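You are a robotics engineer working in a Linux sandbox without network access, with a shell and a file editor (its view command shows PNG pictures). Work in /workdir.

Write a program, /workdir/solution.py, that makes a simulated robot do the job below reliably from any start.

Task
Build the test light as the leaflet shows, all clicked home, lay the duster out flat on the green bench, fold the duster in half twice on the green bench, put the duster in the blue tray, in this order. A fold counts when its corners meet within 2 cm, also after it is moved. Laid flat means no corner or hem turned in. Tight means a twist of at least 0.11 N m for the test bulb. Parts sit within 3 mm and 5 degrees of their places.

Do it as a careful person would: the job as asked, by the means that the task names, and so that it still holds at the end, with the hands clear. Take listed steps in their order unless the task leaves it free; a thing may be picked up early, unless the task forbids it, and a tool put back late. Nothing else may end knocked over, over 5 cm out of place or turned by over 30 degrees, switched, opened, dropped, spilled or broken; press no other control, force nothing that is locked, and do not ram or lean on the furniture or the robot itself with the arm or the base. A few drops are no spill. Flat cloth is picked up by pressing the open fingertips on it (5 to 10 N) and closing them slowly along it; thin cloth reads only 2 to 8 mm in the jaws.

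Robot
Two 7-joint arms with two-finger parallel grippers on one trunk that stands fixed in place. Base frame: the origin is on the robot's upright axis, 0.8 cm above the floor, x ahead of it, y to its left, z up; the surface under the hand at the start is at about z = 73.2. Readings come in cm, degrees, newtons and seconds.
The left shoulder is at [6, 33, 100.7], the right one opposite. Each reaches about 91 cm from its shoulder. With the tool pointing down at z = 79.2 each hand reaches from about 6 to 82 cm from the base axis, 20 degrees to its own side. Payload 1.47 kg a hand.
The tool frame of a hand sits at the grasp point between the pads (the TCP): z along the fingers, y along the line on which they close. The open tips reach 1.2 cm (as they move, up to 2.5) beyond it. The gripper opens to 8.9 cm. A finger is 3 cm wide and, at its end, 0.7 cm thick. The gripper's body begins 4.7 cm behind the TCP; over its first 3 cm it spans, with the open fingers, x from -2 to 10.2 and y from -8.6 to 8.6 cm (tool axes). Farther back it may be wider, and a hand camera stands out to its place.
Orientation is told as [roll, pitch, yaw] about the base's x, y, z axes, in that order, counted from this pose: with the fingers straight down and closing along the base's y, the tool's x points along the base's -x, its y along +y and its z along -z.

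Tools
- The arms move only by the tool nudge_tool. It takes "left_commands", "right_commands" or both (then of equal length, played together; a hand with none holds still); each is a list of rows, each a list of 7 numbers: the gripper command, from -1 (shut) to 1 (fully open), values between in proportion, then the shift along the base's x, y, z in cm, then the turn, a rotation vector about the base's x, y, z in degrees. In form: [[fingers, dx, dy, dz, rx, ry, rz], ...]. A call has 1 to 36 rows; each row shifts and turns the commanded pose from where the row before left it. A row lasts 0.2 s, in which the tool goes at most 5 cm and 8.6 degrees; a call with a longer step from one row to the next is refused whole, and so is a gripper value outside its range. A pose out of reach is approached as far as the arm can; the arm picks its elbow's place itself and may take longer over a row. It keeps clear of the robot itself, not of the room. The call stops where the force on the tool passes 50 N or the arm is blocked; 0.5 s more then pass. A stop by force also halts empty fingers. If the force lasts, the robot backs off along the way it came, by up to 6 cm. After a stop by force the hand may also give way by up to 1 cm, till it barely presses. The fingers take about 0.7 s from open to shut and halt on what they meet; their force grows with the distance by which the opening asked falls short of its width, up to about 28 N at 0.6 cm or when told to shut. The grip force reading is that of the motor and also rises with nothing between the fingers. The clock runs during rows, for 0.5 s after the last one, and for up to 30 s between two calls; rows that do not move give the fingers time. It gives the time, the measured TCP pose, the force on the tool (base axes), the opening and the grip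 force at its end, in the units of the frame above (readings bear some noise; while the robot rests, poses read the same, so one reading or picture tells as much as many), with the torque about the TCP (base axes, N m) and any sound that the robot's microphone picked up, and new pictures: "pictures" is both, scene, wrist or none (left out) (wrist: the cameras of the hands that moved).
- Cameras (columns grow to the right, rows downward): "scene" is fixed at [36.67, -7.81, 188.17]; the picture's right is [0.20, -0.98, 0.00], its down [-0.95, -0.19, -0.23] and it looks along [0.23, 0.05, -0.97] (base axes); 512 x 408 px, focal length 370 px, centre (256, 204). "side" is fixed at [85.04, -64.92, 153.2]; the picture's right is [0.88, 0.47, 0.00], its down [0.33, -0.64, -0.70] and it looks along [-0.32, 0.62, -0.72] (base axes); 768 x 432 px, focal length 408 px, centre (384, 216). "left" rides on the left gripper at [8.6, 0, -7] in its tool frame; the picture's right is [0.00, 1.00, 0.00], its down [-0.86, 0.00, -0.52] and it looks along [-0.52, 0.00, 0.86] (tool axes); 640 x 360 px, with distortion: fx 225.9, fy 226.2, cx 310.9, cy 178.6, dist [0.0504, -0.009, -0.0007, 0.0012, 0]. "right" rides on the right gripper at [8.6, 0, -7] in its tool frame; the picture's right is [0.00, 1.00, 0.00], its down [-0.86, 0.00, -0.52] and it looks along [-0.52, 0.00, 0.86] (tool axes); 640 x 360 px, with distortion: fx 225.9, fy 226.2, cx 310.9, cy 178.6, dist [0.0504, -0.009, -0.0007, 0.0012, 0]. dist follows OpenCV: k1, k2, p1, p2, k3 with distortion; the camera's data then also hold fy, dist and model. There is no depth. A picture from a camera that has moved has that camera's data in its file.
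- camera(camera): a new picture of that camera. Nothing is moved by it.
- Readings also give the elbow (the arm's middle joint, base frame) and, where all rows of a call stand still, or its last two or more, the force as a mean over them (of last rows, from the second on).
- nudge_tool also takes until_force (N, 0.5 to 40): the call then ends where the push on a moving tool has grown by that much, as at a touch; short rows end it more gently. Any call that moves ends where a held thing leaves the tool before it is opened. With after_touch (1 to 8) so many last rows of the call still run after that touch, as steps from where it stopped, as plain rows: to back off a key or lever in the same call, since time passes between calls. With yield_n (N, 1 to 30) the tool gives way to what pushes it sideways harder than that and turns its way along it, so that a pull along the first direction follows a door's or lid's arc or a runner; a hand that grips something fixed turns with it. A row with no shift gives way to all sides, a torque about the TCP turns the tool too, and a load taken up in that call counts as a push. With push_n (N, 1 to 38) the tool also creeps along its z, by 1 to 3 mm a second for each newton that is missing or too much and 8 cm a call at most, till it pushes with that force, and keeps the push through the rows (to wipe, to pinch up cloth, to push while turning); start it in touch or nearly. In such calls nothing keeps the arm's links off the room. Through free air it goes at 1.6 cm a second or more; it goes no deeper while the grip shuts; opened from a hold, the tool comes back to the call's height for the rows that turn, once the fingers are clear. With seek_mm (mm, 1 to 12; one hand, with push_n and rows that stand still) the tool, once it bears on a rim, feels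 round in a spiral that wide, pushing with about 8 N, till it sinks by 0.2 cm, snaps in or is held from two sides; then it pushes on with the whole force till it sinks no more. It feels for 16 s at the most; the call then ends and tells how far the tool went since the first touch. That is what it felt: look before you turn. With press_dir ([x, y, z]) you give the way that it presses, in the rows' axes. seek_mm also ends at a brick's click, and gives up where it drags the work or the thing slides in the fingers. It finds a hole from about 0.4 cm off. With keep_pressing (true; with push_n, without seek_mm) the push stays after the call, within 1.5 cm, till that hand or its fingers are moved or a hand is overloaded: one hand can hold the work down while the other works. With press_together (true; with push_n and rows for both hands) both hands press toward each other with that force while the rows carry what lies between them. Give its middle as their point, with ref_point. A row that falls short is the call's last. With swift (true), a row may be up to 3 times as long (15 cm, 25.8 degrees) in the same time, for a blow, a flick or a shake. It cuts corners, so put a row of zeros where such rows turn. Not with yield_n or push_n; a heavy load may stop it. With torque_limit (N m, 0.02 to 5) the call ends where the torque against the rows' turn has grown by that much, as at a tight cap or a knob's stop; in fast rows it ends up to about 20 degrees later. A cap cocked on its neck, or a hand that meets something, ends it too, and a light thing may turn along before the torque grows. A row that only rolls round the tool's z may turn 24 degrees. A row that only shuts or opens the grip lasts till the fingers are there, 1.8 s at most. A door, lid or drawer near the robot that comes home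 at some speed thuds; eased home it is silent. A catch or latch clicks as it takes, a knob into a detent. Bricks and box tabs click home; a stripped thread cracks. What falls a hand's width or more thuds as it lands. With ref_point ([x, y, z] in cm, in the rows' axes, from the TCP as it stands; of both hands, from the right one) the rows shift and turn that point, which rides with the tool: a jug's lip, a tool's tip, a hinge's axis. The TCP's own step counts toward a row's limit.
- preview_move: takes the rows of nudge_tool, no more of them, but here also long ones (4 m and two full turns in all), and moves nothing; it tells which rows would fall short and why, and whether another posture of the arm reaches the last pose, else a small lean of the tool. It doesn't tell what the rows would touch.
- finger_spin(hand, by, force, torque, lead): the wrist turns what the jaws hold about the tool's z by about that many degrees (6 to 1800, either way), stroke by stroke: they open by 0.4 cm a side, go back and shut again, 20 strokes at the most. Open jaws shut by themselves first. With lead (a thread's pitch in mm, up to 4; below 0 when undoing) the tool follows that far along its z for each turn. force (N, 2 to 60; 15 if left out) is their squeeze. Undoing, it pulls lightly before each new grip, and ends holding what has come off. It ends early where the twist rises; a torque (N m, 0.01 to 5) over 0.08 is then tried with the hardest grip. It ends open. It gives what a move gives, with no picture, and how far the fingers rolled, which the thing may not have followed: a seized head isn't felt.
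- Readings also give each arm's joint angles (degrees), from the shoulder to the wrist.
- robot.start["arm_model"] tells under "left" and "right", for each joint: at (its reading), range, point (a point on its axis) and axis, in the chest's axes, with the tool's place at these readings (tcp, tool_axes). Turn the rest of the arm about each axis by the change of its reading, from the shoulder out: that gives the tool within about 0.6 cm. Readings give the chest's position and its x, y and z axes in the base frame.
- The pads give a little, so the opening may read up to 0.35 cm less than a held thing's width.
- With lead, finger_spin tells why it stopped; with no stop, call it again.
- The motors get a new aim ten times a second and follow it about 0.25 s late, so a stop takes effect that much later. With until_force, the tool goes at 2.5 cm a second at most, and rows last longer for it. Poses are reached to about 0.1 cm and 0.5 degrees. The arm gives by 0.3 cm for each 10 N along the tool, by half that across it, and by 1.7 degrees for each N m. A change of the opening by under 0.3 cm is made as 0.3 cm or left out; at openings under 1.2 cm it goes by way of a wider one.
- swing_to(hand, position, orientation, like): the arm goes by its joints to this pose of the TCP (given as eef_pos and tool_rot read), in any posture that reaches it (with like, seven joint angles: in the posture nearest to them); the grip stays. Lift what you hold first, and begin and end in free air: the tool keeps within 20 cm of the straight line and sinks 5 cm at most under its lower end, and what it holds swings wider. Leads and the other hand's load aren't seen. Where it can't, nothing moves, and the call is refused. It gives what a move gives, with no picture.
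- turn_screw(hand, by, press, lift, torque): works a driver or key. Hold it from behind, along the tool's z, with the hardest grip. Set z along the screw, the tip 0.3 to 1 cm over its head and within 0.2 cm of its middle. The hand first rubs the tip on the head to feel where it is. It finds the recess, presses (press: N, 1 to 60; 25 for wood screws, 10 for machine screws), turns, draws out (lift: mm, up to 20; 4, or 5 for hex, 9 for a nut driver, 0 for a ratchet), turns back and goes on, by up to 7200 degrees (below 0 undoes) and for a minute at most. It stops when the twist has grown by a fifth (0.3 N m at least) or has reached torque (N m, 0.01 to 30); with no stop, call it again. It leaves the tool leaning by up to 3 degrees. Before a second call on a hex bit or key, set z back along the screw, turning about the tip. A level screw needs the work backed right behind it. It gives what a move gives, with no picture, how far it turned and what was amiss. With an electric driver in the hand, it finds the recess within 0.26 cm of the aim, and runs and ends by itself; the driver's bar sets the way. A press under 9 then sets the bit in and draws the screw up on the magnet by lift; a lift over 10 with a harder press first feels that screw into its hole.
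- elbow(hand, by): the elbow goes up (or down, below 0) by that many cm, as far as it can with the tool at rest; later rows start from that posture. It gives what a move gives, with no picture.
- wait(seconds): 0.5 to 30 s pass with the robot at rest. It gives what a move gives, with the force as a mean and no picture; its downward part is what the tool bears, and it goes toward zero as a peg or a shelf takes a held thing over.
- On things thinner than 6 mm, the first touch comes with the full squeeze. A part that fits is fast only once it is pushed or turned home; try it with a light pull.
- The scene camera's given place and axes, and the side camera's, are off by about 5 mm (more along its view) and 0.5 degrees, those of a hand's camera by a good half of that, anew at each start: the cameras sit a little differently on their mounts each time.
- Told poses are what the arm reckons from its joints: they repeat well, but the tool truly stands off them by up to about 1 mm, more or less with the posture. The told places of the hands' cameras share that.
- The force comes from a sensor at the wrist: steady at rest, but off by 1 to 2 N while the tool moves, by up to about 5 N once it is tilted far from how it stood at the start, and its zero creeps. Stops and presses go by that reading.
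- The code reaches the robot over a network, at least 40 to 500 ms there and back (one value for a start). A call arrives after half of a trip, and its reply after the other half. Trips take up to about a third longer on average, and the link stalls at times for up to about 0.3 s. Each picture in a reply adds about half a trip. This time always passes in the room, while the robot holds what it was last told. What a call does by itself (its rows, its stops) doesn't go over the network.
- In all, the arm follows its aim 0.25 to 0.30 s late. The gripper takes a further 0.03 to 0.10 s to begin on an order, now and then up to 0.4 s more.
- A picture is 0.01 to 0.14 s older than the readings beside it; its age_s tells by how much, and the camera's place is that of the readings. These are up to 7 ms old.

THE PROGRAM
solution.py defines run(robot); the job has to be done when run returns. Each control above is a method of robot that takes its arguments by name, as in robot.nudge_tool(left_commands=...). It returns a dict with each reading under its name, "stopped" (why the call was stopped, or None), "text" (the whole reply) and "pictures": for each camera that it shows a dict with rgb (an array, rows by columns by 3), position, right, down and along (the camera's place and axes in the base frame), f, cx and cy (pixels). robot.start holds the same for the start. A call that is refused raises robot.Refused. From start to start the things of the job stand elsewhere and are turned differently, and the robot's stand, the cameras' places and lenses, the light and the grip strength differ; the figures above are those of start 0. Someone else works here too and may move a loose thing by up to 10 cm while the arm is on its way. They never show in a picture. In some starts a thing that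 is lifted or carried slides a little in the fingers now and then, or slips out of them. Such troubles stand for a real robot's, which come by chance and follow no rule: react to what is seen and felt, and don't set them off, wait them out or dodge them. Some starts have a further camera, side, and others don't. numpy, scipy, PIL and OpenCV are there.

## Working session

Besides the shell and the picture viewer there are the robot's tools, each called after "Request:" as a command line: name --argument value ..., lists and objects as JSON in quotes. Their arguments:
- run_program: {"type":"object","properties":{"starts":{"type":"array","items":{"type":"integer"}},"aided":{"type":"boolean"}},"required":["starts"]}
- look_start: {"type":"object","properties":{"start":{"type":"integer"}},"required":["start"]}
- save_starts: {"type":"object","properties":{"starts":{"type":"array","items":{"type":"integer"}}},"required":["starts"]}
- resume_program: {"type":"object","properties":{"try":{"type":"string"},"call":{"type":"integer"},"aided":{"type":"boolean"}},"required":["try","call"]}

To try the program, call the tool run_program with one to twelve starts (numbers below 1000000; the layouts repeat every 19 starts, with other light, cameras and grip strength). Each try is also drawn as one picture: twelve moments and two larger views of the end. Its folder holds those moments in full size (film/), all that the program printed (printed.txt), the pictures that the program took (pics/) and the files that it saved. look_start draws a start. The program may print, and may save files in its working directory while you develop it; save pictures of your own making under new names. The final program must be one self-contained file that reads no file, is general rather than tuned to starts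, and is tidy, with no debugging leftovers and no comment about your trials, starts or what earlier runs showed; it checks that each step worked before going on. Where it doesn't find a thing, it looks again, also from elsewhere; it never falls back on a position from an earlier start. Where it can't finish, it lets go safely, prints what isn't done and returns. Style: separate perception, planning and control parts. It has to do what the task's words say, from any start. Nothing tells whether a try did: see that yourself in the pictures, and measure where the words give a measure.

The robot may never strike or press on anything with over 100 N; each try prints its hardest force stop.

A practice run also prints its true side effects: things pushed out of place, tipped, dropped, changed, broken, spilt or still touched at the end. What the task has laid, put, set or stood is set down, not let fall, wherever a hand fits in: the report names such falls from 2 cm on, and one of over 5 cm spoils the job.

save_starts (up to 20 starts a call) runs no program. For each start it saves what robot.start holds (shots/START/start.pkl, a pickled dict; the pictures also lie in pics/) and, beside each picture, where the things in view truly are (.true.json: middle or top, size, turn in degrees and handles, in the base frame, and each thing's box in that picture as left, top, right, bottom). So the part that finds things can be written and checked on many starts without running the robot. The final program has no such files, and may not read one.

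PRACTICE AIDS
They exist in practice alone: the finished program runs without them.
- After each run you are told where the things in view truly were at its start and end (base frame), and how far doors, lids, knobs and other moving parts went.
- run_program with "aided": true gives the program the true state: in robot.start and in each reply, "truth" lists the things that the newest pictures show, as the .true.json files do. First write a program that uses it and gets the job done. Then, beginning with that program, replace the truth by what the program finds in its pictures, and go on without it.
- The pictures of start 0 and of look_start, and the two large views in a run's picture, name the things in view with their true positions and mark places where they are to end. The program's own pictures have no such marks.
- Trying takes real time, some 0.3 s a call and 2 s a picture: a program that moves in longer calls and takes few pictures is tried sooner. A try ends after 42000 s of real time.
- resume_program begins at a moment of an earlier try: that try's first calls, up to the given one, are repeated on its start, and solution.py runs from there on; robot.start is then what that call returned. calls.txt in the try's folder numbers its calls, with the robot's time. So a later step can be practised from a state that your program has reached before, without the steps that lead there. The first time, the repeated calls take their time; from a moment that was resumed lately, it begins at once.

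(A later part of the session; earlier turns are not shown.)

View /workdir/view/a.png

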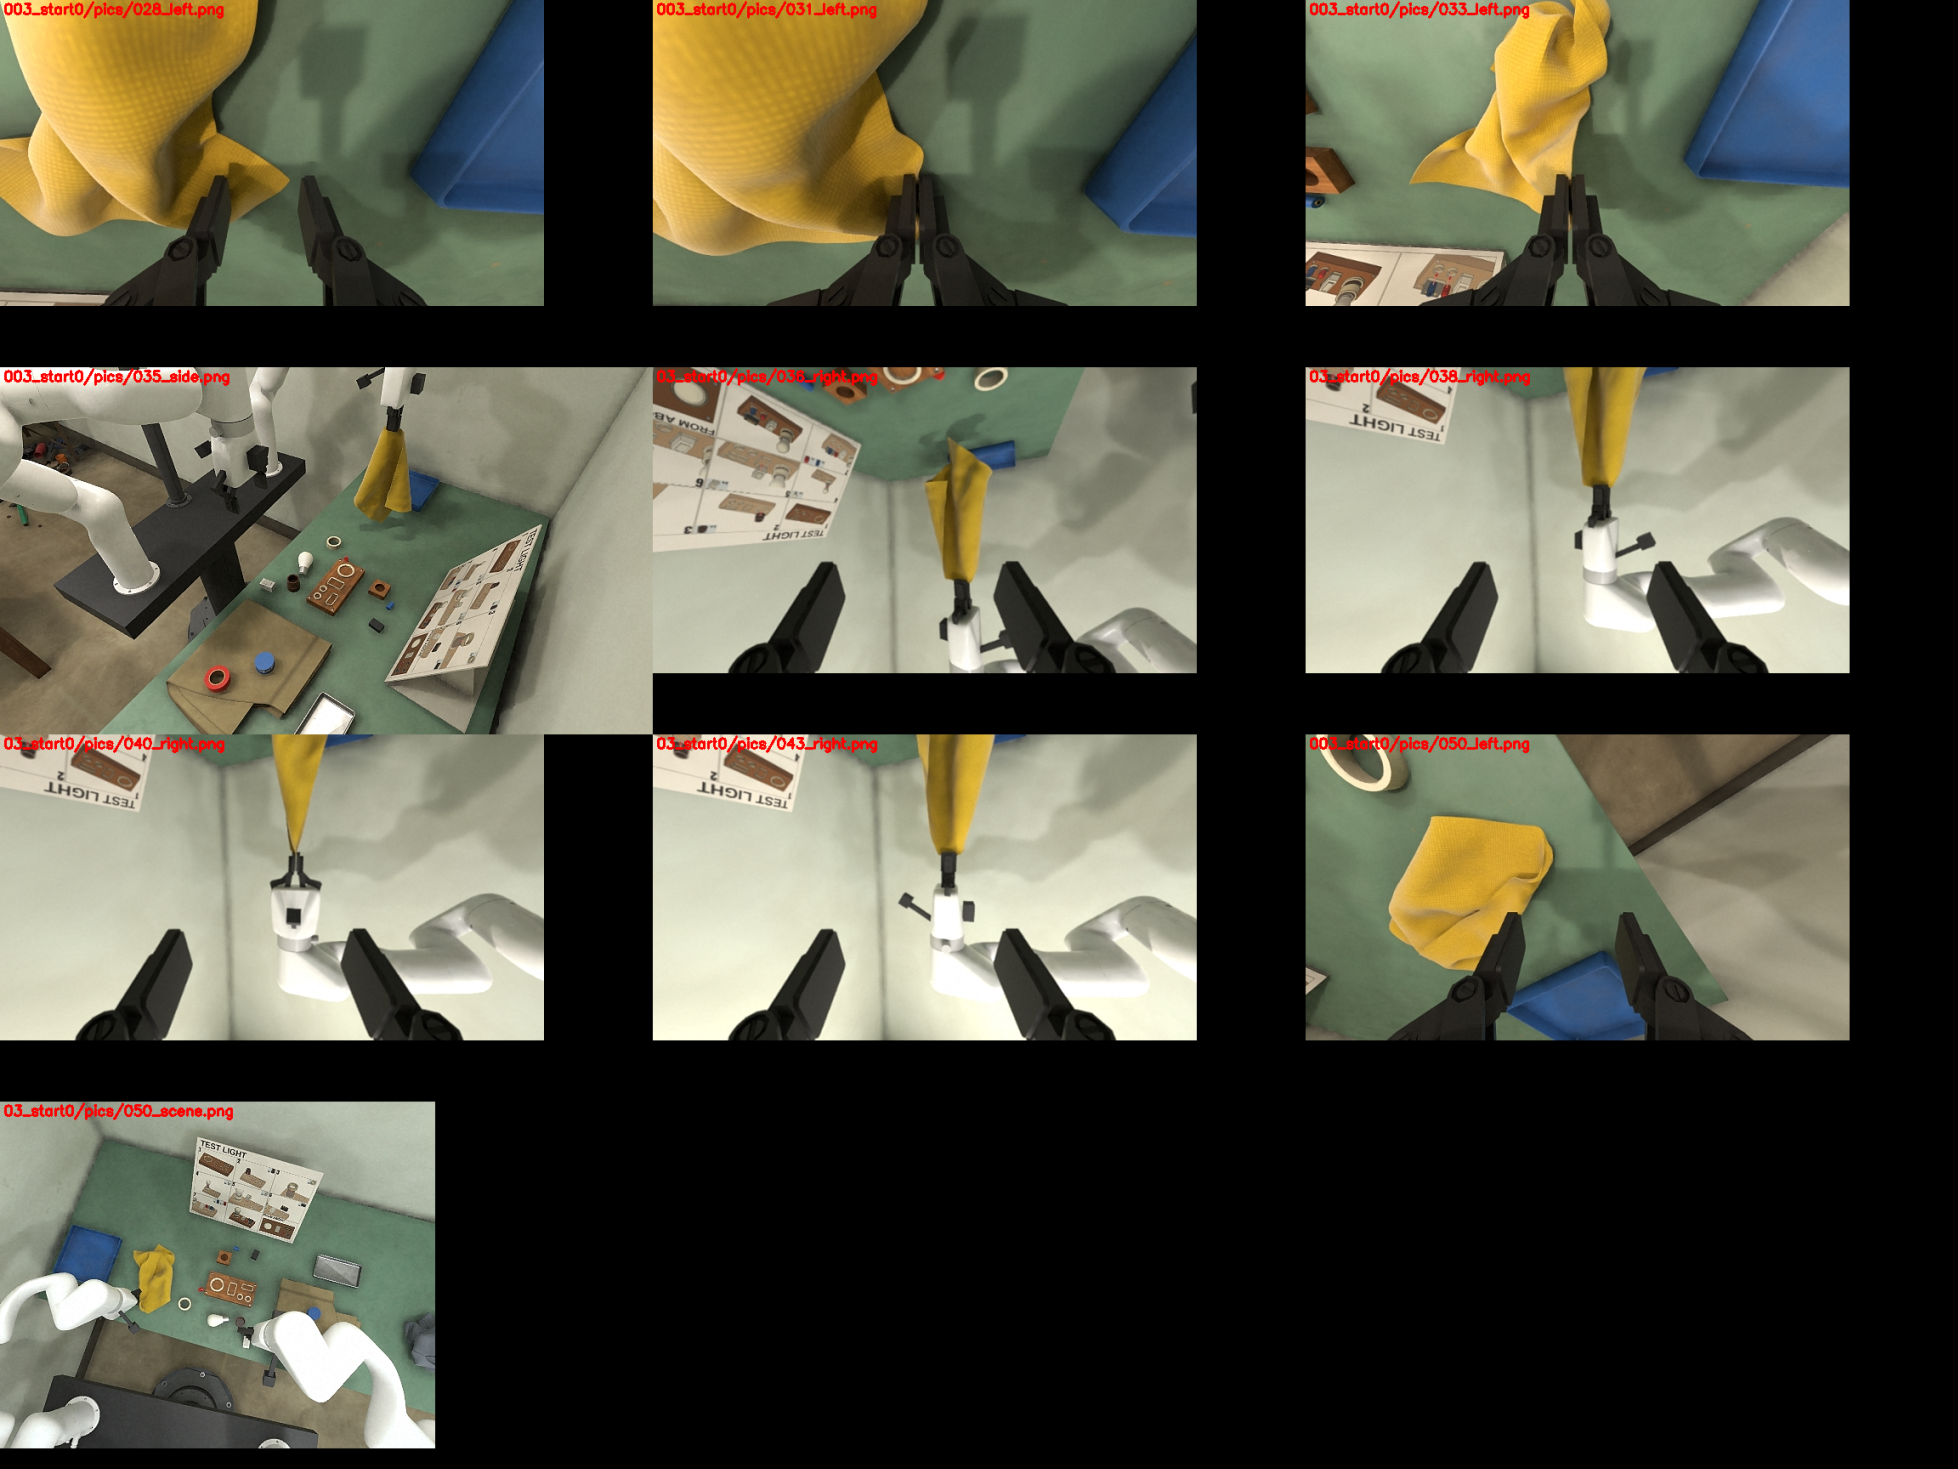

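```bash
cd /workdir && cat > dev/kin0.py <<'E'
def axis_angle(a,t):
    x,y,z=a; c,s=np.cos(t),np.sin(t); C=1-c
    return np.array([[c+x*x*C,x*y*C-z*s,x*z*C+y*s],[y*x*C+z*s,c+y*y*C,y*z*C-x*s],[z*x*C-y*s,z*y*C+x*s,c+z*z*C]])
class Kin:
    def __init__(s,start,h):
        m=start['arm_model'][h]; c=np.array(start['chest position'])
        s.at=np.array(m['at']); s.lo,s.hi=np.array(m['range']).T
        s.pt=np.array(m['point'])+c; s.ax=np.array(m['axis']); s.ax/=np.linalg.norm(s.ax,axis=1)[:,None]
        s.tcp=np.array(m['tcp'])+c; s.R=np.array(m['tool_axes']).T
    def fk(s,q):
        R=np.eye(3); t=np.zeros(3); P=np.zeros((7,3)); A=np.zeros((7,3))
        for i,d in enumerate(np.radians(q-s.at)):
            P[i]=R@s.pt[i]+t; A[i]=R@s.ax[i]
            R=R@axis_angle(s.ax[i],d); t=P[i]-R@s.pt[i]
        return R@s.tcp+t,R@s.R,P,A
    def ik(s,p,R,q,pref=None,it=100):
        q=np.array(q,float)
        for k in range(it):
            p1,R1,P,A=s.fk(q)
            e=np.r_[(p-p1)/30,Rot.from_matrix(R@R1.T).as_rotvec()]
            J=np.vstack([np.cross(A,p1-P).T/30,A.T])
            Ji=J.T@np.linalg.inv(J@J.T+1e-3*np.eye(6))
            dq=Ji@e
            if pref is not None and k<it-20: dq+=(np.eye(7)-Ji@J)@np.radians(pref(q))*0.3
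            dq*=min(1,0.3/(np.abs(dq).max()+1e-9))
            q=np.clip(q+np.degrees(dq),s.lo,s.hi)
        return q,np.linalg.norm(e)
E
cat dev/base0.py dev/kin0.py > /tmp/k.py; cat >> /tmp/k.py <<'E'
np.set_printoptions(precision=2,suppress=True,linewidth=150)
for s in range(19):
    d=pickle.load(open(f'shots/{s}/start.pkl','rb'))
    print(s,d['chest position'],d['left_eef_pos'],d['left_tool_rot'],d['left_joint angles'],d['right_eef_pos'],d['right_tool_rot'],d['right_joint angles'])
    print('    ',[(c,p['rgb'].shape[:2],p['f'],p['cx'],p['cy']) for c,p in d['pictures'].items()],d['pictures']['scene']['position'])
    for h in ('left','right'):
        R=rpy2R(d[h+'_tool_rot']); c=d['pictures'][h]
        print('      ',R.T@(c['position']-d[h+'_eef_pos']),R.T@c['along'],R.T@c['right'],c.get('dist'),c.get('model'),d['arm_model'][h]['point'][0])
d=pickle.load(open(f'shots/0/start.pkl','rb'))
for h in ('left','right'):
    k=Kin(d,h); p,R,P,A=k.fk(np.zeros(7)); print(p,R,P,A,sep='\n')
E
python3 /tmp/k.py
```

```text
0 [-0.0, 0.01, 100.68] [41.61, 20.35, 108.62] [0.1, 0.0, 0.1] [82.3, -32.2, -46.5, 115.7, -22.8, 88.0, -138.4] [42.06, -19.33, 108.04] [0.0, 0.0, 0.0] [92.9, -36.5, -52.1, 115.0, -28.0, 89.5, -132.8]
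     [('scene', (408, 512), 369.8, 256.0, 204.0), ('right', (360, 640), 225.9, 310.9, 178.6), ('left', (360, 640), 225.9, 310.9, 178.6), ('side', (432, 768), 408.4, 384.0, 216.0)] [ 36.67  -7.81 188.17]
       [ 8.57  0.02 -7.05] [-0.52 -0.    0.86] [-0.  1.  0.] [ 0.05 -0.01 -0.    0.    0.  ] radial [6.0, 33.0, 0.0]
       [ 8.59  0.02 -6.95] [-0.52 -0.    0.86] [-0.  1.  0.] [ 0.05 -0.01 -0.    0.    0.  ] radial [6.0, -33.0, 0.0]
1 [-0.01, -0.0, 100.7] [37.29, 52.13, 106.8] [0.0, 0.0, 0.1] [-57.8, -23.7, 21.3, 121.7, 8.5, 80.6, 140.5] [45.97, 5.33, 99.2] [0.0, 0.0, 0.1] [39.2, 15.4, 5.2, 93.4, -1.5, 71.3, -135.3]
     [('scene', (408, 512), 360.1, 256.0, 204.0), ('right', (360, 640), 225.9, 310.9, 178.6), ('left', (360, 640), 225.9, 310.9, 178.6), ('side', (432, 768), 593.5, 384.0, 216.0)] [ 50.25  38.16 192.03]
       [ 8.53  0.02 -7.04] [-0.52  0.    0.86] [ 0.  1. -0.] [ 0.05 -0.01 -0.    0.    0.  ] radial [6.0, 33.0, 0.0]
       [ 8.56 -0.01 -7.01] [-0.52  0.    0.86] [-0.  1. -0.] [ 0.05 -0.01 -0.    0.    0.  ] radial [6.0, -33.0, 0.0]
2 [-0.02, -0.01, 100.69] [40.93, 28.61, 104.71] [0.0, 0.0, 0.0] [41.7, -28.5, -27.5, 127.3, -13.0, 78.8, -160.3] [38.0, -9.33, 106.71] [0.0, 0.0, 0.0] [48.3, -16.0, -10.2, 116.7, -2.8, 79.1, -141.0]
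     [('scene', (408, 512), 560.5, 256.0, 204.0), ('right', (360, 640), 225.9, 310.9, 178.6), ('left', (360, 640), 225.9, 310.9, 178.6), ('side', (432, 768), 406.2, 384.0, 216.0)] [-10.79   8.77 216.04]
       [ 8.54  0.03 -7.03] [-0.52 -0.    0.86] [-0.  1.  0.] [ 0.05 -0.01 -0.    0.    0.  ] radial [6.0, 33.0, 0.0]
       [ 8.54 -0.03 -6.97] [-0.52 -0.    0.86] [-0.  1.  0.] [ 0.05 -0.01 -0.    0.    0.  ] radial [6.0, -33.0, 0.0]
3 [-0.01, 0.0, 100.7] [42.32, 18.76, 107.7] [0.0, 0.0, 0.0] [72.7, -24.4, -41.1, 115.9, -15.9, 83.2, -143.8] [42.99, -17.13, 99.71] [0.0, 0.0, 0.0] [66.6, -18.3, -38.9, 126.3, -12.2, 68.6, -146.3]
     [('scene', (408, 512), 360.2, 256.0, 204.0), ('right', (360, 640), 225.9, 310.9, 178.6), ('left', (360, 640), 225.9, 310.9, 178.6), ('side', (432, 768), 466.7, 384.0, 216.0)] [ 46.22  -4.95 189.65]
       [ 8.55  0.03 -7.05] [-0.52 -0.    0.86] [0. 1. 0.] [ 0.05 -0.01 -0.    0.    0.  ] radial [6.0, 33.0, 0.0]
       [ 8.58  0.02 -6.98] [-0.52 -0.    0.86] [-0.  1.  0.] [ 0.05 -0.01 -0.    0.    0.  ] radial [6.0, -33.0, 0.0]
4 [0.01, -0.0, 100.68] [38.16, 8.79, 107.36] [0.0, 0.1, 0.1] [45.9, -14.9, -7.7, 114.8, -2.0, 80.1, -141.2] [41.72, -28.12, 102.12] [0.0, 0.0, 0.0] [81.6, -47.7, -53.4, 127.7, -36.4, 86.4, -137.9]
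     [('scene', (408, 512), 385.8, 256.0, 204.0), ('right', (360, 640), 225.9, 310.9, 178.6), ('left', (360, 640), 225.9, 310.9, 178.6), ('side', (432, 768), 593.5, 384.0, 216.0)] [ 26.02  -5.59 190.77]
       [ 8.55 -0.01 -7.04] [-0.52  0.    0.85] [-0.  1. -0.] [ 0.05 -0.01 -0.    0.    0.  ] radial [6.0, 33.0, 0.0]
       [ 8.55  0.01 -6.98] [-0.52  0.    0.86] [ 0.  1. -0.] [ 0.05 -0.01 -0.    0.    0.  ] radial [6.0, -33.0, 0.0]
5 [0.01, 0.0, 100.69] [46.96, 25.5, 100.46] [0.0, 0.0, 0.1] [92.4, -38.1, -65.6, 120.7, -34.8, 79.6, -140.3] [43.94, -14.49, 98.73] [0.0, 0.0, 0.1] [67.0, -12.6, -38.1, 124.0, -8.5, 66.2, -147.1]
     [('scene', (408, 512), 430.5, 256.0, 204.0), ('right', (360, 640), 225.9, 310.9, 178.6), ('left', (360, 640), 225.9, 310.9, 178.6), ('side', (432, 768), 593.5, 384.0, 216.0)] [ 22.05  28.43 187.99]
       [ 8.55 -0.01 -7.04] [-0.52  0.    0.86] [-0.  1. -0.] [ 0.05 -0.01 -0.    0.    0.  ] radial [6.0, 33.0, 0.0]
       [ 8.56  0.   -6.94] [-0.52  0.    0.86] [-0.  1. -0.] [ 0.05 -0.01 -0.    0.    0.  ] radial [6.0, -33.0, 0.0]
6 [0.01, -0.01, 100.69] [44.98, 23.7, 99.53] [-0.1, -0.1, 0.0] [76.7, -26.8, -54.5, 126.2, -22.7, 71.5, -147.1] [43.29, -16.4, 103.59] [0.0, 0.0, 0.0] [66.1, -17.6, -36.8, 119.7, -10.8, 74.8, -146.5]
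     [('scene', (408, 512), 560.5, 256.0, 204.0), ('right', (360, 640), 225.9, 310.9, 178.6), ('left', (360, 640), 225.9, 310.9, 178.6), ('side', (432, 768), 407.1, 384.0, 216.0)] [  6.29  11.36 217.75]
       [ 8.53 -0.02 -7.05] [-0.52  0.    0.86] [ 0.  1. -0.] [ 0.05 -0.01 -0.    0.    0.  ] radial [6.0, 33.0, 0.0]
       [ 8.59  0.01 -6.97] [-0.52 -0.    0.86] [-0.  1.  0.] [ 0.05 -0.01 -0.    0.    0.  ] radial [6.0, -33.0, 0.0]
7 [-0.0, -0.01, 100.69] [43.31, 16.15, 103.61] [0.0, 0.0, -0.1] [50.8, -14.8, -23.5, 119.6, -6.1, 74.1, -150.5] [58.9, -28.28, 98.72] [0.0, 0.0, 0.0] [-56.0, 29.6, 75.4, 98.5, -29.7, 75.4, -154.5]
     [('scene', (408, 512), 366.5, 256.0, 204.0), ('right', (360, 640), 225.9, 310.9, 178.6), ('left', (360, 640), 225.9, 310.9, 178.6), ('side', (432, 768), 531.2, 384.0, 216.0)] [ 12.71 -20.28 183.85]
       [ 8.53  0.01 -7.07] [-0.52  0.    0.86] [0. 1. 0.] [ 0.05 -0.01 -0.    0.    0.  ] radial [6.0, 33.0, 0.0]
       [ 8.54  0.01 -6.99] [-0.52 -0.    0.86] [0. 1. 0.] [ 0.05 -0.01 -0.    0.    0.  ] radial [6.0, -33.0, 0.0]
8 [0.02, 0.0, 100.7] [42.13, 19.1, 102.88] [-0.1, 0.1, 0.1] [72.2, -25.4, -42.9, 124.1, -17.3, 75.8, -143.3] [44.17, -13.74, 102.93] [0.0, 0.0, 0.0] [65.9, -12.3, -35.7, 117.1, -7.5, 73.1, -146.9]
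     [('scene', (408, 512), 451.9, 256.0, 204.0), ('right', (360, 640), 225.9, 310.9, 178.6), ('left', (360, 640), 225.9, 310.9, 178.6), ('side', (432, 768), 593.5, 384.0, 216.0)] [ 23.68  16.97 188.35]
       [ 8.53 -0.01 -7.05] [-0.52 -0.    0.86] [-0.  1.  0.] [ 0.05 -0.01 -0.    0.    0.  ] radial [6.0, 33.0, 0.0]
       [ 8.55  0.01 -6.98] [-0.52 -0.    0.86] [-0.  1.  0.] [ 0.05 -0.01 -0.    0.    0.  ] radial [6.0, -33.0, 0.0]
9 [0.0, 0.0, 100.7] [43.62, 15.25, 98.92] [0.0, 0.0, -0.1] [48.4, -11.9, -21.5, 125.0, -4.7, 66.2, -150.9] [41.76, -19.98, 109.15] [0.0, 0.0, -0.1] [92.2, -37.1, -50.9, 113.8, -28.0, 91.6, -133.1]
     [('scene', (408, 512), 364.8, 256.0, 204.0), ('right', (360, 640), 225.9, 310.9, 178.6), ('left', (360, 640), 225.9, 310.9, 178.6), ('side', (432, 768), 593.5, 384.0, 216.0)] [ 61.45   7.47 191.47]
       [ 8.54  0.03 -7.08] [-0.52  0.    0.86] [ 0.  1. -0.] [ 0.05 -0.01 -0.    0.    0.  ] radial [6.0, 33.0, 0.0]
       [ 8.55  0.02 -6.97] [-0.52  0.    0.86] [ 0.  1. -0.] [ 0.05 -0.01 -0.    0.    0.  ] radial [6.0, -33.0, 0.0]
10 [0.01, 0.01, 100.7] [44.13, 14.05, 105.29] [0.1, 0.1, 0.2] [47.6, -11.0, -19.1, 113.9, -3.8, 76.7, -150.1] [59.42, -21.34, 97.51] [-0.2, -0.2, 0.1] [-43.4, 31.6, 70.6, 96.0, -31.1, 74.8, -147.1]
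     [('scene', (408, 512), 539.4, 256.0, 204.0), ('right', (360, 640), 225.9, 310.9, 178.6), ('left', (360, 640), 225.9, 310.9, 178.6), ('side', (432, 768), 593.5, 384.0, 216.0)] [ -1.03   9.19 214.06]
       [ 8.55  0.01 -7.07] [-0.52  0.    0.86] [ 0.  1. -0.] [ 0.05 -0.01 -0.    0.    0.  ] radial [6.0, 33.0, 0.0]
       [ 8.54  0.   -6.99] [-0.52  0.    0.86] [ 0.  1. -0.] [ 0.05 -0.01 -0.    0.    0.  ] radial [6.0, -33.0, 0.0]
11 [0.0, -0.0, 100.71] [38.59, 6.56, 109.29] [-0.1, 0.0, 0.0] [36.7, -11.3, 2.1, 108.4, 0.5, 82.9, -141.4] [39.07, -24.86, 109.21] [0.1, 0.0, -0.2] [87.0, -47.9, -45.6, 119.2, -32.3, 97.1, -131.8]
     [('scene', (408, 512), 560.5, 256.0, 204.0), ('right', (360, 640), 225.9, 310.9, 178.6), ('left', (360, 640), 225.9, 310.9, 178.6), ('side', (432, 768), 552.6, 384.0, 216.0)] [ 11.09  17.51 221.5 ]
       [ 8.56  0.01 -7.06] [-0.52  0.    0.86] [-0.  1. -0.] [ 0.05 -0.01 -0.    0.    0.  ] radial [6.0, 33.0, 0.0]
       [ 8.55  0.01 -6.98] [-0.52  0.    0.85] [ 0.  1. -0.] [ 0.05 -0.01 -0.    0.    0.  ] radial [6.0, -33.0, 0.0]
12 [-0.02, 0.0, 100.7] [41.68, 20.08, 104.18] [-0.1, -0.2, 0.0] [29.6, -19.7, -8.3, 124.2, -2.9, 75.1, -157.5] [42.19, -18.85, 103.51] [0.1, -0.1, 0.0] [65.7, -23.0, -37.4, 123.3, -14.1, 75.7, -145.9]
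     [('scene', (408, 512), 486.9, 256.0, 204.0), ('right', (360, 640), 225.9, 310.9, 178.6), ('left', (360, 640), 225.9, 310.9, 178.6), ('side', (432, 768), 387.0, 384.0, 216.0)] [ 19.91   5.51 190.01]
       [ 8.54  0.02 -7.06] [-0.52 -0.    0.86] [-0.  1. -0.] [ 0.05 -0.01 -0.    0.    0.  ] radial [6.0, 33.0, 0.0]
       [ 8.57  0.02 -6.98] [-0.52 -0.    0.86] [-0.  1.  0.] [ 0.05 -0.01 -0.    0.    0.  ] radial [6.0, -33.0, 0.0]
13 [-0.0, -0.0, 100.7] [43.6, 30.87, 105.42] [-0.1, -0.1, 0.1] [85.2, -49.5, -55.0, 119.6, -38.6, 93.3, -140.3] [44.3, -13.46, 99.51] [0.0, 0.0, 0.0] [53.2, -9.5, -24.7, 121.6, -4.2, 67.0, -149.4]
     [('scene', (408, 512), 550.3, 256.0, 204.0), ('right', (360, 640), 225.9, 310.9, 178.6), ('left', (360, 640), 225.9, 310.9, 178.6), ('side', (432, 768), 528.8, 384.0, 216.0)] [  7.02  10.15 220.36]
       [ 8.53  0.04 -7.05] [-0.52  0.    0.86] [ 0.  1. -0.] [ 0.05 -0.01 -0.    0.    0.  ] radial [6.0, 33.0, 0.0]
       [ 8.64  0.02 -6.87] [-0.52  0.    0.86] [ 0.  1. -0.] [ 0.05 -0.01 -0.    0.    0.  ] radial [6.0, -33.0, 0.0]
14 [0.0, 0.0, 100.71] [37.74, 10.36, 109.29] [0.0, 0.0, -0.1] [50.6, -17.4, -12.5, 113.6, -3.8, 83.5, -141.0] [48.58, -36.57, 104.59] [-0.1, -0.1, 0.0] [82.9, -40.0, -65.5, 112.4, -36.0, 87.4, -154.3]
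     [('scene', (408, 512), 306.1, 256.0, 204.0), ('right', (360, 640), 225.9, 310.9, 178.6), ('left', (360, 640), 225.9, 310.9, 178.6), ('side', (432, 768), 419.1, 384.0, 216.0)] [ 32.82  17.07 190.68]
       [ 8.54 -0.   -7.06] [-0.52 -0.    0.86] [0. 1. 0.] [ 0.05 -0.01 -0.    0.    0.  ] radial [6.0, 33.0, 0.0]
       [ 8.55  0.06 -6.97] [-0.52 -0.    0.86] [-0.  1.  0.] [ 0.05 -0.01 -0.    0.    0.  ] radial [6.0, -33.0, 0.0]
15 [0.01, 0.0, 100.69] [41.12, 21.33, 105.38] [-0.1, 0.1, 0.2] [70.8, -30.2, -41.1, 122.9, -19.4, 81.4, -143.0] [43.8, -14.98, 101.96] [0.0, 0.0, 0.0] [66.3, -14.5, -36.8, 120.2, -9.1, 71.7, -146.7]
     [('scene', (408, 512), 448.8, 256.0, 204.0), ('right', (360, 640), 225.9, 310.9, 178.6), ('left', (360, 640), 225.9, 310.9, 178.6), ('side', (432, 768), 485.2, 384.0, 216.0)] [ 26.95  20.43 190.31]
       [ 8.56  0.01 -7.06] [-0.52  0.    0.86] [ 0.  1. -0.] [ 0.05 -0.01 -0.    0.    0.  ] radial [6.0, 33.0, 0.0]
       [ 8.67  0.01 -6.9 ] [-0.52  0.    0.86] [ 0.  1. -0.] [ 0.05 -0.01 -0.    0.    0.  ] radial [6.0, -33.0, 0.0]
16 [0.01, 0.0, 100.7] [39.62, 39.4, 105.87] [0.0, 0.0, 0.1] [-38.2, -29.1, 21.3, 127.1, 10.4, 80.5, 159.0] [49.52, -2.02, 106.13] [0.0, 0.0, 0.1] [17.2, 11.7, 20.8, 87.9, -4.2, 81.1, -141.8]
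     [('scene', (408, 512), 513.8, 256.0, 204.0), ('right', (360, 640), 225.9, 310.9, 178.6), ('left', (360, 640), 225.9, 310.9, 178.6), ('side', (432, 768), 390.4, 384.0, 216.0)] [  4.95  -0.32 185.17]
       [ 8.56 -0.03 -7.02] [-0.52  0.    0.86] [-0.  1. -0.] [ 0.05 -0.01 -0.    0.    0.  ] radial [6.0, 33.0, 0.0]
       [ 8.57  0.   -6.98] [-0.52  0.    0.86] [-0.  1. -0.] [ 0.05 -0.01 -0.    0.    0.  ] radial [6.0, -33.0, 0.0]
17 [-0.0, 0.0, 100.71] [42.92, 17.18, 103.73] [0.0, 0.0, 0.0] [52.3, -16.8, -25.5, 120.8, -7.4, 74.6, -150.3] [42.49, -18.33, 102.67] [0.0, 0.0, 0.0] [66.0, -21.5, -37.8, 123.6, -13.5, 74.1, -146.1]
     [('scene', (408, 512), 540.2, 256.0, 204.0), ('right', (360, 640), 225.9, 310.9, 178.6), ('left', (360, 640), 225.9, 310.9, 178.6), ('side', (432, 768), 408.2, 384.0, 216.0)] [ 15.9   -1.4  222.14]
       [ 8.52  0.02 -7.07] [-0.52 -0.    0.86] [-0.  1. -0.] [ 0.05 -0.01 -0.    0.    0.  ] radial [6.0, 33.0, 0.0]
       [ 8.51  0.03 -6.97] [-0.52 -0.    0.86] [-0.  1. -0.] [ 0.05 -0.01 -0.    0.    0.  ] radial [6.0, -33.0, 0.0]
18 [-0.0, 0.01, 100.71] [38.62, 6.82, 105.48] [0.0, 0.0, 0.1] [37.3, -11.9, 1.3, 115.1, 0.3, 76.8, -141.4] [55.96, -29.7, 100.03] [0.0, -0.1, -0.1] [111.9, -44.0, -84.0, 102.7, -44.0, 84.9, -144.9]
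     [('scene', (408, 512), 417.4, 256.0, 204.0), ('right', (360, 640), 225.9, 310.9, 178.6), ('left', (360, 640), 225.9, 310.9, 178.6), ('side', (432, 768), 587.1, 384.0, 216.0)] [ 24.13   3.7  190.71]
       [ 8.53 -0.02 -7.07] [-0.52  0.    0.86] [-0.  1. -0.] [ 0.05 -0.01 -0.    0.    0.  ] radial [6.0, 33.0, 0.0]
       [ 8.56 -0.   -6.94] [-0.52  0.    0.86] [ 0.  1. -0.] [ 0.05 -0.01 -0.    0.    0.  ] radial [6.0, -33.0, 0.0]
[ -4.11  33.   188.9 ]
[[-1. -0. -0.]
 [ 0. -1. -0.]
 [-0. -0.  1.]]
[[  6.    33.01 100.68]
 [  6.    33.01 100.68]
 [  6.    33.01 129.98]
 [ 11.25  33.01 129.98]
 [  3.5   33.01 164.23]
 [  3.5   33.01 164.23]
 [ -4.11  33.01 173.92]]
[[ 0.  0. -1.]
 [-0.  1.  0.]
 [ 0. -0. -1.]
 [-0.  1. -0.]
 [ 0. -0. -1.]
 [ 0.  1.  0.]
 [ 0.  0. -1.]]
[ -4.1 -33.  188.9]
[[-1.  0. -0.]
 [-0. -1. -0.]
 [-0. -0.  1.]]
[[  6.   -32.99 100.68]
 [  6.   -32.99 100.68]
 [  5.99 -32.99 129.98]
 [ 11.25 -32.98 129.98]
 [  3.5  -32.99 164.23]
 [  3.5  -32.99 164.23]
 [ -4.1  -33.   173.92]]
[[ 0.  0.  1.]
 [-0.  1.  0.]
 [-0. -0.  1.]
 [-0.  1.  0.]
 [-0. -0.  1.]
 [-0.  1.  0.]
 [-0. -0.  1.]]
```

```bash
cd /workdir && which gcc cc g++ clang tcc; python3 -V; python3 -c "help('modules')" 2>/dev/null | tr -s ' \n' ' ' | cut -c1-3000 | tr ' ' '\n' | grep -iE "numba|torch|jax|mujoco|skimage|sklearn|matplotlib|shapely|cffi|pyflakes"; cat dev/base0.py dev/kin0.py > solution.py; cat >> solution.py <<'E'
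def run(robot):
    np.set_printoptions(precision=1,suppress=True,linewidth=150)
    t0=time.time(); print('t0',t0)
    b=B(robot)
    def log(tag):
        s=b.s; print(tag,'real %.1f'%(time.time()-t0),'clock',s['clock'],s[h+'_eef_pos'],s[h+'_tool_rot'],s[h+'_joint angles'],s[h+'_elbow'],s['stopped'])
    for h,sg in (('right',-1),('left',1)):
        k=Kin(robot.start,h)
        p=np.array([50,sg*15,95.]); R=rpy2R([0,0,sg*90])
        q,e=k.ik(p,R,[20,10,0,100,0,70,-60]); print(q,e)
        b.s=robot.swing_to(hand=h,position=list(p),orientation=list(R2rpy(R)),like=list(q)); log('swing'); print(b.s['text'][:200])
        for p,r in (([55,sg*5,88],[0,0,sg*90]),([55,sg*5,88],[0,0,sg*180]),([55,sg*5,88],[0,0,sg*270]),([55,sg*5,88],[0,0,sg*150]),([55,sg*5,88],[0,0,0]),([55,sg*5,88],[0,-45,0]),([55,sg*5,88],[0,30,0]),([55,sg*5,88],[0,0,sg*90]),([55,sg*5,88],[0,-55,sg*90]),([55,sg*5,88],[0,35,sg*90]),([35,sg*25,88],[0,0,sg*90]),([70,sg*25,88],[0,0,sg*90]),([45,sg*-10,88],[0,0,sg*90])):
            b.go(h,p,rpy2R(r)); log('go')
        for i in range(3):
            b.s=robot.nudge_tool(**{h+'_commands':[[1,0.03,0,0,0,0,0]]}); log('tiny')
        r=robot.preview_move(**{h+'_commands':[[1,5,0,0,0,0,0],[1,50,0,0,0,0,0]]}); print({k:v for k,v in r.items() if k!='pictures'}); log('prev')
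        r=robot.preview_move(**{h+'_commands':[[1,5,0,0,0,0,0]]}); print({k:v for k,v in r.items() if k!='pictures'}); log('prev')
        b.go(h,[35,sg*45,100],rpy2R([0,0,sg*120])); log('park')
    r=robot.camera(camera='scene'); print({k:v for k,v in r.items() if k!='pictures'}); log('cam')
    r=robot.camera(camera='left'); log('cam')
    print('t1',time.time())
E
```

```text
Python 3.13.15
mujocowhich: no gcc in (/usr/local/sbin:/usr/local/bin:/usr/sbin:/usr/bin:/sbin:/bin)
which: no cc in (/usr/local/sbin:/usr/local/bin:/usr/sbin:/usr/bin:/sbin:/bin)
which: no g++ in (/usr/local/sbin:/usr/local/bin:/usr/sbin:/usr/bin:/sbin:/bin)
which: no clang in (/usr/local/sbin:/usr/local/bin:/usr/sbin:/usr/bin:/sbin:/bin)
which: no tcc in (/usr/local/sbin:/usr/local/bin:/usr/sbin:/usr/bin:/sbin:/bin)
```

Request:
run_program --starts '[0,3,17]'

```text
start 0: the program ran to its end; ended at 92 s after 42 calls; force stops 0; side effects: none; picture: runs/004_start0/film.png
truly, at the start (base frame, cm): skirt ring middle [49.9, 7.2, 74.1], turned -20.0 degrees; bulb holder middle [47.7, -13.7, 75.2], turned -111.0 degrees; test bulb middle [46.7, -5.9, 75.1], turned -150.0 degrees; switch module middle [41.1, -17.2, 74.4], turned -87.0 degrees; fuse bridge middle [73.8, -14.7, 73.9], turned 166.0 degrees; pilot neon middle [56.5, 2.7, 73.9], turned -66.0 degrees; probe terminal middle [74.8, -7.2, 73.9], turned -104.0 degrees; duster middle [63.7, 20.2, 75.1], its own corners [[54.6, 23.7, 73.3], [59.8, 17.1, 73.3], [67.5, 6.4, 74.4], [69.7, 28.3, 73.3]], 32% lying open; green bench top [69.8, -27.5, 73.2], turned -94.0 degrees; blue tray top [60.3, 47.0, 73.6], turned -94.0 degrees; solder reel middle [55.4, -38.4, 77.5], turned -94.0 degrees; folded beige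 shorts middle [52.0, -40.7, 75.6], turned -93.0 degrees; folded beige shorts middle [50.0, -42.1, 74.0], turned -96.0 degrees; red tape middle [48.3, -46.4, 77.4], turned -94.0 degrees
truly, at the end (base frame, cm): skirt ring middle [49.9, 7.2, 74.1], turned -20.0 degrees; bulb holder middle [47.7, -13.7, 75.2], turned -111.0 degrees; test bulb middle [46.7, -5.9, 75.1], turned -150.0 degrees; switch module middle [41.1, -17.2, 74.4], turned -87.0 degrees; fuse bridge middle [73.8, -14.7, 73.9], turned 166.0 degrees; probe terminal middle [74.8, -7.2, 73.9], turned -104.0 degrees; duster middle [63.7, 20.2, 75.1], its own corners [[54.6, 23.7, 73.3], [59.8, 17.1, 73.3], [67.5, 6.4, 74.4], [69.7, 28.3, 73.3]], 32% lying open; green bench top [69.8, -27.5, 73.2], turned -94.0 degrees; blue tray top [60.3, 47.0, 73.6], turned -94.0 degrees; red tape middle [48.3, -46.4, 77.4], turned -94.0 degrees; folded beige shorts middle [52.0, -40.7, 75.6], turned -93.0 degrees; folded beige shorts middle [50.0, -42.1, 74.0], turned -96.0 degrees; solder reel middle [55.4, -38.4, 77.5], turned -94.0 degrees; blue tray middle [60.3, 47.0, 74.6], turned -94.0 degrees
.01, 87.9] [0.2, 29.8, -0.2] [18.5, 49.6, 11.0, 58.8, 4.9, 99.0, -153.0] [29.99, 23.88, 115.81] None
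go real 55.8 clock 72.4 [55.06, 5.04, 88.09] [-0.3, 0.2, 90.3] [35.8, 22.8, -7.0, 101.8, 3.3, 55.3, -62.2] [19.49, 24.11, 125.69] None
go real 57.6 clock 74.6 [54.99, 4.99, 87.97] [0.6, -54.8, 89.3] [53.1, 60.1, -15.9, 51.5, -26.3, 107.3, -49.3] [23.88, 11.51, 110.91] None
go real 59.9 clock 77.6 [54.92, 4.87, 88.02] [0.2, 34.8, 90.1] [15.4, 18.0, 5.6, 115.0, 46.9, 44.3, -103.2] [19.4, 28.8, 126.9] None
go real 61.8 clock 79.8 [34.99, 25.18, 87.93] [0.0, 0.1, 90.3] [10.5, -26.9, 4.7, 157.8, 2.9, 49.0, -77.0] [-2.49, 34.1, 129.19] None
go real 63.4 clock 82.0 [70.0, 24.99, 88.01] [0.1, -0.1, 89.8] [5.9, 39.4, 1.8, 75.5, -1.4, 65.4, -82.3] [28.49, 30.51, 120.0] None
go real 65.4 clock 84.6 [45.17, -10.02, 88.08] [-0.3, -0.2, 89.9] [38.9, 26.3, 10.5, 96.7, -5.9, 57.5, -38.5] [19.1, 21.21, 124.71] None
tiny real 66.2 clock 85.4 [45.07, -10.01, 88.09] [-0.2, -0.1, 89.8] [38.8, 26.2, 10.7, 96.9, -5.8, 57.3, -38.7] [19.1, 21.21, 124.71] None
tiny real 66.8 clock 86.2 [45.17, -9.97, 88.09] [-0.2, -0.1, 89.8] [38.8, 26.3, 10.6, 96.8, -5.8, 57.4, -38.8] [19.1, 21.21, 124.71] None
tiny real 67.4 clock 87.0 [45.16, -9.97, 88.08] [-0.2, -0.1, 89.8] [38.8, 26.3, 10.6, 96.8, -5.8, 57.4, -38.8] [19.1, 21.21, 124.71] None
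{'stopped': None, 'text': 'left hand would fall short: row 2 (row 2: the arm is stretched; short by 37.2 cm and 0.0 degrees; no clear posture reaches the last pose from here)', 'left hand would fall short': 'row 2 (row 2: the arm is stretched; short by 37.2 cm and 0.0 degrees; no clear posture reaches the last pose from here)'}
prev real 67.6 clock 87.0 [45.16, -9.97, 88.08] [-0.2, -0.1, 89.8] [38.8, 26.3, 10.6, 96.8, -5.8, 57.4, -38.8] [19.1, 21.21, 124.71] None
{'stopped': None, 'text': 'every row is in reach', 'every row is in reach': ''}
prev real 67.8 clock 87.0 [45.16, -9.97, 88.08] [-0.2, -0.1, 89.8] [38.8, 26.3, 10.6, 96.8, -5.8, 57.4, -38.8] [19.1, 21.21, 124.71] None
park real 70.6 clock 91.2 [35.11, 44.91, 100.02] [0.1, 0.0, 120.2] [6.1, -35.1, -23.0, 140.2, -13.6, 73.2, -68.9] [-6.6, 36.41, 127.5] None
{'stopped': None, 'text': 'taken', 'taken': ''}
cam real 71.1 clock 91.2 [35.11, 44.91, 100.02] [0.1, 0.0, 120.2] [6.1, -35.1, -23.0, 140.2, -13.6, 73.2, -68.9] [-6.6, 36.41, 127.5] None
cam real 71.7 clock 91.2 [35.11, 44.91, 100.02] [0.1, 0.0, 120.2] [6.1, -35.1, -23.0, 140.2, -13.6, 73.2, -68.9] [-6.6, 36.41, 127.5] None
t1 1799013087.0199947

start 3: the program ran to its end; ended at 94 s after 42 calls; force stops 0; side effects: none; picture: runs/004_start3/film.png
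truly, at the start (base frame, cm): skirt ring middle [58.5, -18.9, 75.1], turned 69.0 degrees; bulb holder middle [63.5, 11.7, 76.2], turned -37.0 degrees; test bulb middle [75.1, 2.7, 76.0], turned 40.0 degrees; switch module middle [65.4, -0.3, 75.3], turned 173.0 degrees; fuse bridge middle [55.7, -10.9, 74.9], turned -163.0 degrees; pilot neon middle [52.4, -5.1, 74.9], turned -121.0 degrees; probe terminal middle [82.8, -27.8, 74.9], turned 73.0 degrees; duster middle [67.5, 21.6, 76.1], its own corners [[64.5, 31.3, 74.2], [61.4, 21.5, 74.3], [67.3, 20.0, 77.4], [77.1, 22.6, 74.4]], 27% lying open; green bench top [80.2, -28.3, 74.2], turned -97.0 degrees; blue tray top [74.4, 46.5, 74.6], turned -97.0 degrees; folded beige shorts middle [61.8, -40.7, 76.6], turned -96.0 degrees; solder reel middle [65.3, -38.6, 78.5], turned -97.0 degrees; folded beige shorts middle [59.7, -41.9, 74.9], turned -98.0 degrees; red tape middle [57.8, -46.2, 78.3], turned -97.0 degrees
truly, at the end (base frame, cm): skirt ring middle [58.5, -18.9, 75.1], turned 69.0 degrees; bulb holder middle [63.5, 11.7, 76.2], turned -37.0 degrees; test bulb middle [75.1, 2.7, 76.0], turned 40.0 degrees; switch module middle [65.4, -0.3, 75.3], turned 173.0 degrees; fuse bridge middle [55.7, -10.9, 74.9], turned -163.0 degrees; pilot neon middle [52.4, -5.1, 74.9], turned -121.0 degrees; probe terminal middle [82.8, -27.8, 74.9], turned 73.0 degrees; duster middle [67.5, 21.6, 76.1], its own corners [[64.5, 31.3, 74.2], [61.4, 21.5, 74.3], [67.3, 20.0, 77.4], [77.1, 22.6, 74.4]], 27% lying open; green bench top [80.2, -28.3, 74.2], turned -97.0 degrees; blue tray top [74.4, 46.5, 74.6], turned -97.0 degrees; red tape middle [57.8, -46.2, 78.3], turned -97.0 degrees; folded beige shorts middle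 [61.8, -40.7, 76.6], turned -96.0 degrees; folded beige shorts middle [59.7, -41.9, 74.9], turned -98.0 degrees; solder reel middle [65.3, -38.6, 78.5], turned -97.0 degrees
1, 5.02, 88.07] [0.0, 29.8, -0.4] [19.2, 49.6, 9.6, 58.2, 5.8, 99.4, -153.6] [29.99, 23.72, 115.7] None
go real 58.6 clock 75.1 [55.03, 5.1, 87.89] [-0.3, 0.3, 90.5] [37.0, 22.8, -8.5, 102.2, 4.2, 54.8, -62.7] [19.39, 23.88, 125.7] None
go real 60.5 clock 77.3 [54.97, 4.91, 87.99] [0.4, -55.3, 89.8] [54.6, 61.5, -19.3, 50.1, -24.1, 107.7, -50.4] [23.7, 11.09, 110.31] None
go real 62.9 clock 80.3 [55.01, 5.09, 88.05] [-0.4, 35.2, 89.6] [15.9, 17.8, 4.7, 115.2, 47.9, 44.3, -104.5] [19.3, 28.82, 127.01] None
go real 64.7 clock 82.5 [34.98, 24.96, 87.92] [0.1, 0.0, 90.3] [13.6, -26.6, 1.9, 157.6, 1.2, 49.0, -75.1] [-2.2, 34.8, 129.29] None
go real 66.4 clock 84.7 [70.01, 24.99, 87.98] [0.2, -0.2, 89.8] [7.8, 39.5, -0.9, 75.3, 0.5, 65.5, -83.4] [28.52, 30.0, 119.98] None
go real 68.4 clock 87.3 [45.11, -10.02, 88.07] [-0.2, 0.2, 90.0] [39.1, 26.1, 10.2, 97.1, -5.4, 57.0, -38.8] [19.0, 21.19, 124.71] None
tiny real 69.2 clock 88.1 [45.0, -10.01, 88.09] [-0.2, 0.2, 90.0] [39.1, 26.0, 10.2, 97.3, -5.4, 57.0, -38.7] [19.0, 21.18, 124.78] None
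tiny real 69.8 clock 88.9 [45.01, -10.01, 88.09] [-0.2, 0.2, 90.0] [39.1, 26.0, 10.2, 97.3, -5.4, 57.0, -38.7] [19.0, 21.18, 124.78] None
tiny real 70.4 clock 89.7 [45.14, -9.99, 88.06] [-0.2, 0.2, 90.0] [39.1, 26.1, 10.2, 97.1, -5.4, 57.0, -38.8] [19.01, 21.19, 124.7] None
{'stopped': None, 'text': 'left hand would fall short: row 2 (row 2: the arm is stretched; short by 37.0 cm and 0.0 degrees; no clear posture reaches the last pose from here)', 'left hand would fall short': 'row 2 (row 2: the arm is stretched; short by 37.0 cm and 0.0 degrees; no clear posture reaches the last pose from here)'}
prev real 70.6 clock 89.7 [45.14, -9.99, 88.06] [-0.2, 0.2, 90.0] [39.1, 26.1, 10.2, 97.1, -5.4, 57.0, -38.8] [19.01, 21.19, 124.7] None
{'stopped': None, 'text': 'every row is in reach', 'every row is in reach': ''}
prev real 70.7 clock 89.7 [45.14, -9.99, 88.06] [-0.2, 0.2, 90.0] [39.1, 26.1, 10.2, 97.1, -5.4, 57.0, -38.8] [19.01, 21.19, 124.7] None
park real 73.6 clock 93.9 [35.03, 44.85, 99.98] [0.2, -0.3, 120.1] [7.7, -35.5, -24.1, 140.2, -14.6, 73.6, -67.9] [-6.7, 36.91, 127.29] None
{'stopped': None, 'text': 'taken', 'taken': ''}
cam real 74.1 clock 93.9 [35.03, 44.85, 99.98] [0.2, -0.3, 120.1] [7.7, -35.5, -24.1, 140.2, -14.6, 73.6, -67.9] [-6.7, 36.91, 127.29] None
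cam real 74.7 clock 93.9 [35.03, 44.85, 99.98] [0.2, -0.3, 120.1] [7.7, -35.5, -24.1, 140.2, -14.6, 73.6, -67.9] [-6.7, 36.91, 127.29] None
t1 1799013090.3607028

start 17: the program ran to its end; ended at 104 s after 42 calls; force stops 0; side effects: none; picture: runs/004_start17/film.png
truly, at the start (base frame, cm): skirt ring middle [47.5, -20.7, 75.0], turned -105.0 degrees; bulb holder middle [44.0, -10.1, 76.1], turned 86.0 degrees; test bulb middle [66.4, -5.6, 78.0], turned -78.0 degrees; switch module middle [49.1, -14.3, 75.2], turned -2.0 degrees; fuse bridge middle [70.8, 1.2, 74.8], turned 74.0 degrees; pilot neon middle [49.3, -0.8, 74.8], turned -160.0 degrees; probe terminal middle [47.4, -4.8, 74.8], turned -27.0 degrees; duster middle [58.9, 19.4, 75.6], its own corners [[50.6, 23.6, 74.1], [56.0, 15.1, 74.2], [63.3, 19.4, 76.8], [64.8, 29.7, 74.2]], 29% lying open; green bench top [72.4, -30.2, 74.1], turned -90.0 degrees; blue tray top [57.7, 43.3, 74.5], turned -90.0 degrees; solder reel middle [58.9, -42.2, 78.4], turned -90.0 degrees; folded beige shorts middle [55.6, -44.7, 76.5], turned -89.0 degrees; folded beige shorts middle [53.8, -46.2, 74.8], turned -92.0 degrees; red tape middle [52.4, -50.7, 78.2], turned -90.0 degrees; blue tray middle [57.7, 43.3, 75.5], turned -90.0 degrees
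truly, at the end (base frame, cm): skirt ring middle [47.5, -20.7, 75.0], turned -105.0 degrees; bulb holder middle [44.0, -10.1, 76.1], turned 86.0 degrees; test bulb middle [66.4, -5.6, 78.0], turned -78.0 degrees; switch module middle [49.1, -14.3, 75.2], turned -2.0 degrees; fuse bridge middle [70.8, 1.2, 74.8], turned 74.0 degrees; pilot neon middle [49.3, -0.8, 74.8], turned -160.0 degrees; probe terminal middle [47.4, -4.8, 74.8], turned -27.0 degrees; duster middle [58.9, 19.4, 75.6], its own corners [[50.6, 23.6, 74.1], [56.0, 15.1, 74.2], [63.3, 19.4, 76.8], [64.8, 29.7, 74.2]], 29% lying open; green bench top [72.4, -30.2, 74.1], turned -90.0 degrees; blue tray top [57.7, 43.3, 74.5], turned -90.0 degrees; red tape middle [52.4, -50.7, 78.2], turned -90.0 degrees; folded beige shorts middle [55.6, -44.7, 76.5], turned -89.0 degrees; folded beige shorts middle [53.8, -46.2, 74.8], turned -92.0 degrees; solder reel middle [58.9, -42.2, 78.4], turned -90.0 degrees; blue tray middle [57.7, 43.3, 75.5], turned -90.0 degrees
 [-0.2, 30.4, 0.1] [15.2, 50.6, 16.9, 58.2, 1.6, 99.4, -150.7] [30.51, 24.81, 115.39] None
go real 62.2 clock 80.6 [55.05, 5.01, 88.01] [-0.2, 0.0, 90.0] [28.9, 22.8, 0.9, 101.7, -0.6, 55.3, -59.9] [20.11, 25.11, 125.7] None
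go real 64.1 clock 83.0 [54.95, 4.97, 87.98] [0.4, -55.3, 90.0] [51.1, 60.8, -11.7, 49.6, -29.3, 109.2, -48.0] [24.51, 11.79, 110.48] None
go real 66.6 clock 86.4 [55.0, 4.96, 88.02] [-0.5, 34.8, 89.6] [7.6, 18.2, 14.0, 115.6, 44.2, 42.2, -102.1] [19.7, 29.89, 126.91] None
go real 68.5 clock 88.8 [34.96, 25.02, 88.01] [0.1, 0.3, 90.4] [3.6, -27.4, 11.9, 157.6, 7.6, 49.5, -80.3] [-3.01, 32.49, 129.11] None
go real 70.4 clock 91.2 [69.96, 25.04, 87.88] [0.2, -0.2, 89.9] [1.4, 39.6, 8.4, 75.7, -6.1, 65.4, -79.7] [28.59, 31.7, 119.99] None
go real 72.6 clock 94.3 [44.95, -10.02, 88.12] [-0.2, 0.2, 89.9] [31.8, 26.8, 19.1, 97.2, -10.0, 57.4, -35.7] [20.11, 22.28, 124.58] None
tiny real 73.5 clock 95.3 [44.99, -9.99, 88.11] [-0.2, 0.2, 90.0] [31.7, 26.8, 19.0, 97.2, -10.0, 57.4, -35.8] [20.11, 22.28, 124.58] None
tiny real 74.3 clock 96.4 [45.12, -9.98, 88.08] [-0.2, 0.2, 90.0] [31.7, 26.9, 19.0, 97.1, -10.0, 57.4, -35.9] [20.2, 22.31, 124.61] None
tiny real 75.1 clock 97.5 [45.11, -9.99, 88.09] [-0.2, 0.2, 90.0] [31.7, 26.9, 19.0, 97.1, -10.0, 57.4, -35.8] [20.1, 22.3, 124.58] None
{'stopped': None, 'text': 'left hand would fall short: row 2 (row 2: the arm is stretched; short by 36.8 cm and 0.0 degrees; no clear posture reaches the last pose from here)', 'left hand would fall short': 'row 2 (row 2: the arm is stretched; short by 36.8 cm and 0.0 degrees; no clear posture reaches the last pose from here)'}
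prev real 75.6 clock 97.5 [45.11, -9.99, 88.09] [-0.2, 0.2, 90.0] [31.7, 26.9, 19.0, 97.1, -10.0, 57.4, -35.8] [20.1, 22.3, 124.58] None
{'stopped': None, 'text': 'every row is in reach', 'every row is in reach': ''}
prev real 75.8 clock 97.5 [45.11, -9.99, 88.09] [-0.2, 0.2, 90.0] [31.7, 26.9, 19.0, 97.1, -10.0, 57.4, -35.8] [20.1, 22.3, 124.58] None
park real 78.8 clock 102.4 [35.02, 44.91, 100.06] [0.0, -0.3, 119.8] [-0.8, -33.8, -17.4, 140.5, -10.3, 72.6, -72.5] [-6.2, 34.4, 127.81] None
{'stopped': None, 'text': 'taken', 'taken': ''}
cam real 79.5 clock 102.4 [35.02, 44.91, 100.06] [0.0, -0.3, 119.8] [-0.8, -33.8, -17.4, 140.5, -10.3, 72.6, -72.5] [-6.2, 34.4, 127.81] None
cam real 80.3 clock 102.4 [35.02, 44.91, 100.06] [0.0, -0.3, 119.8] [-0.8, -33.8, -17.4, 140.5, -10.3, 72.6, -72.5] [-6.2, 34.4, 127.81] None
t1 1799013095.3020797
```

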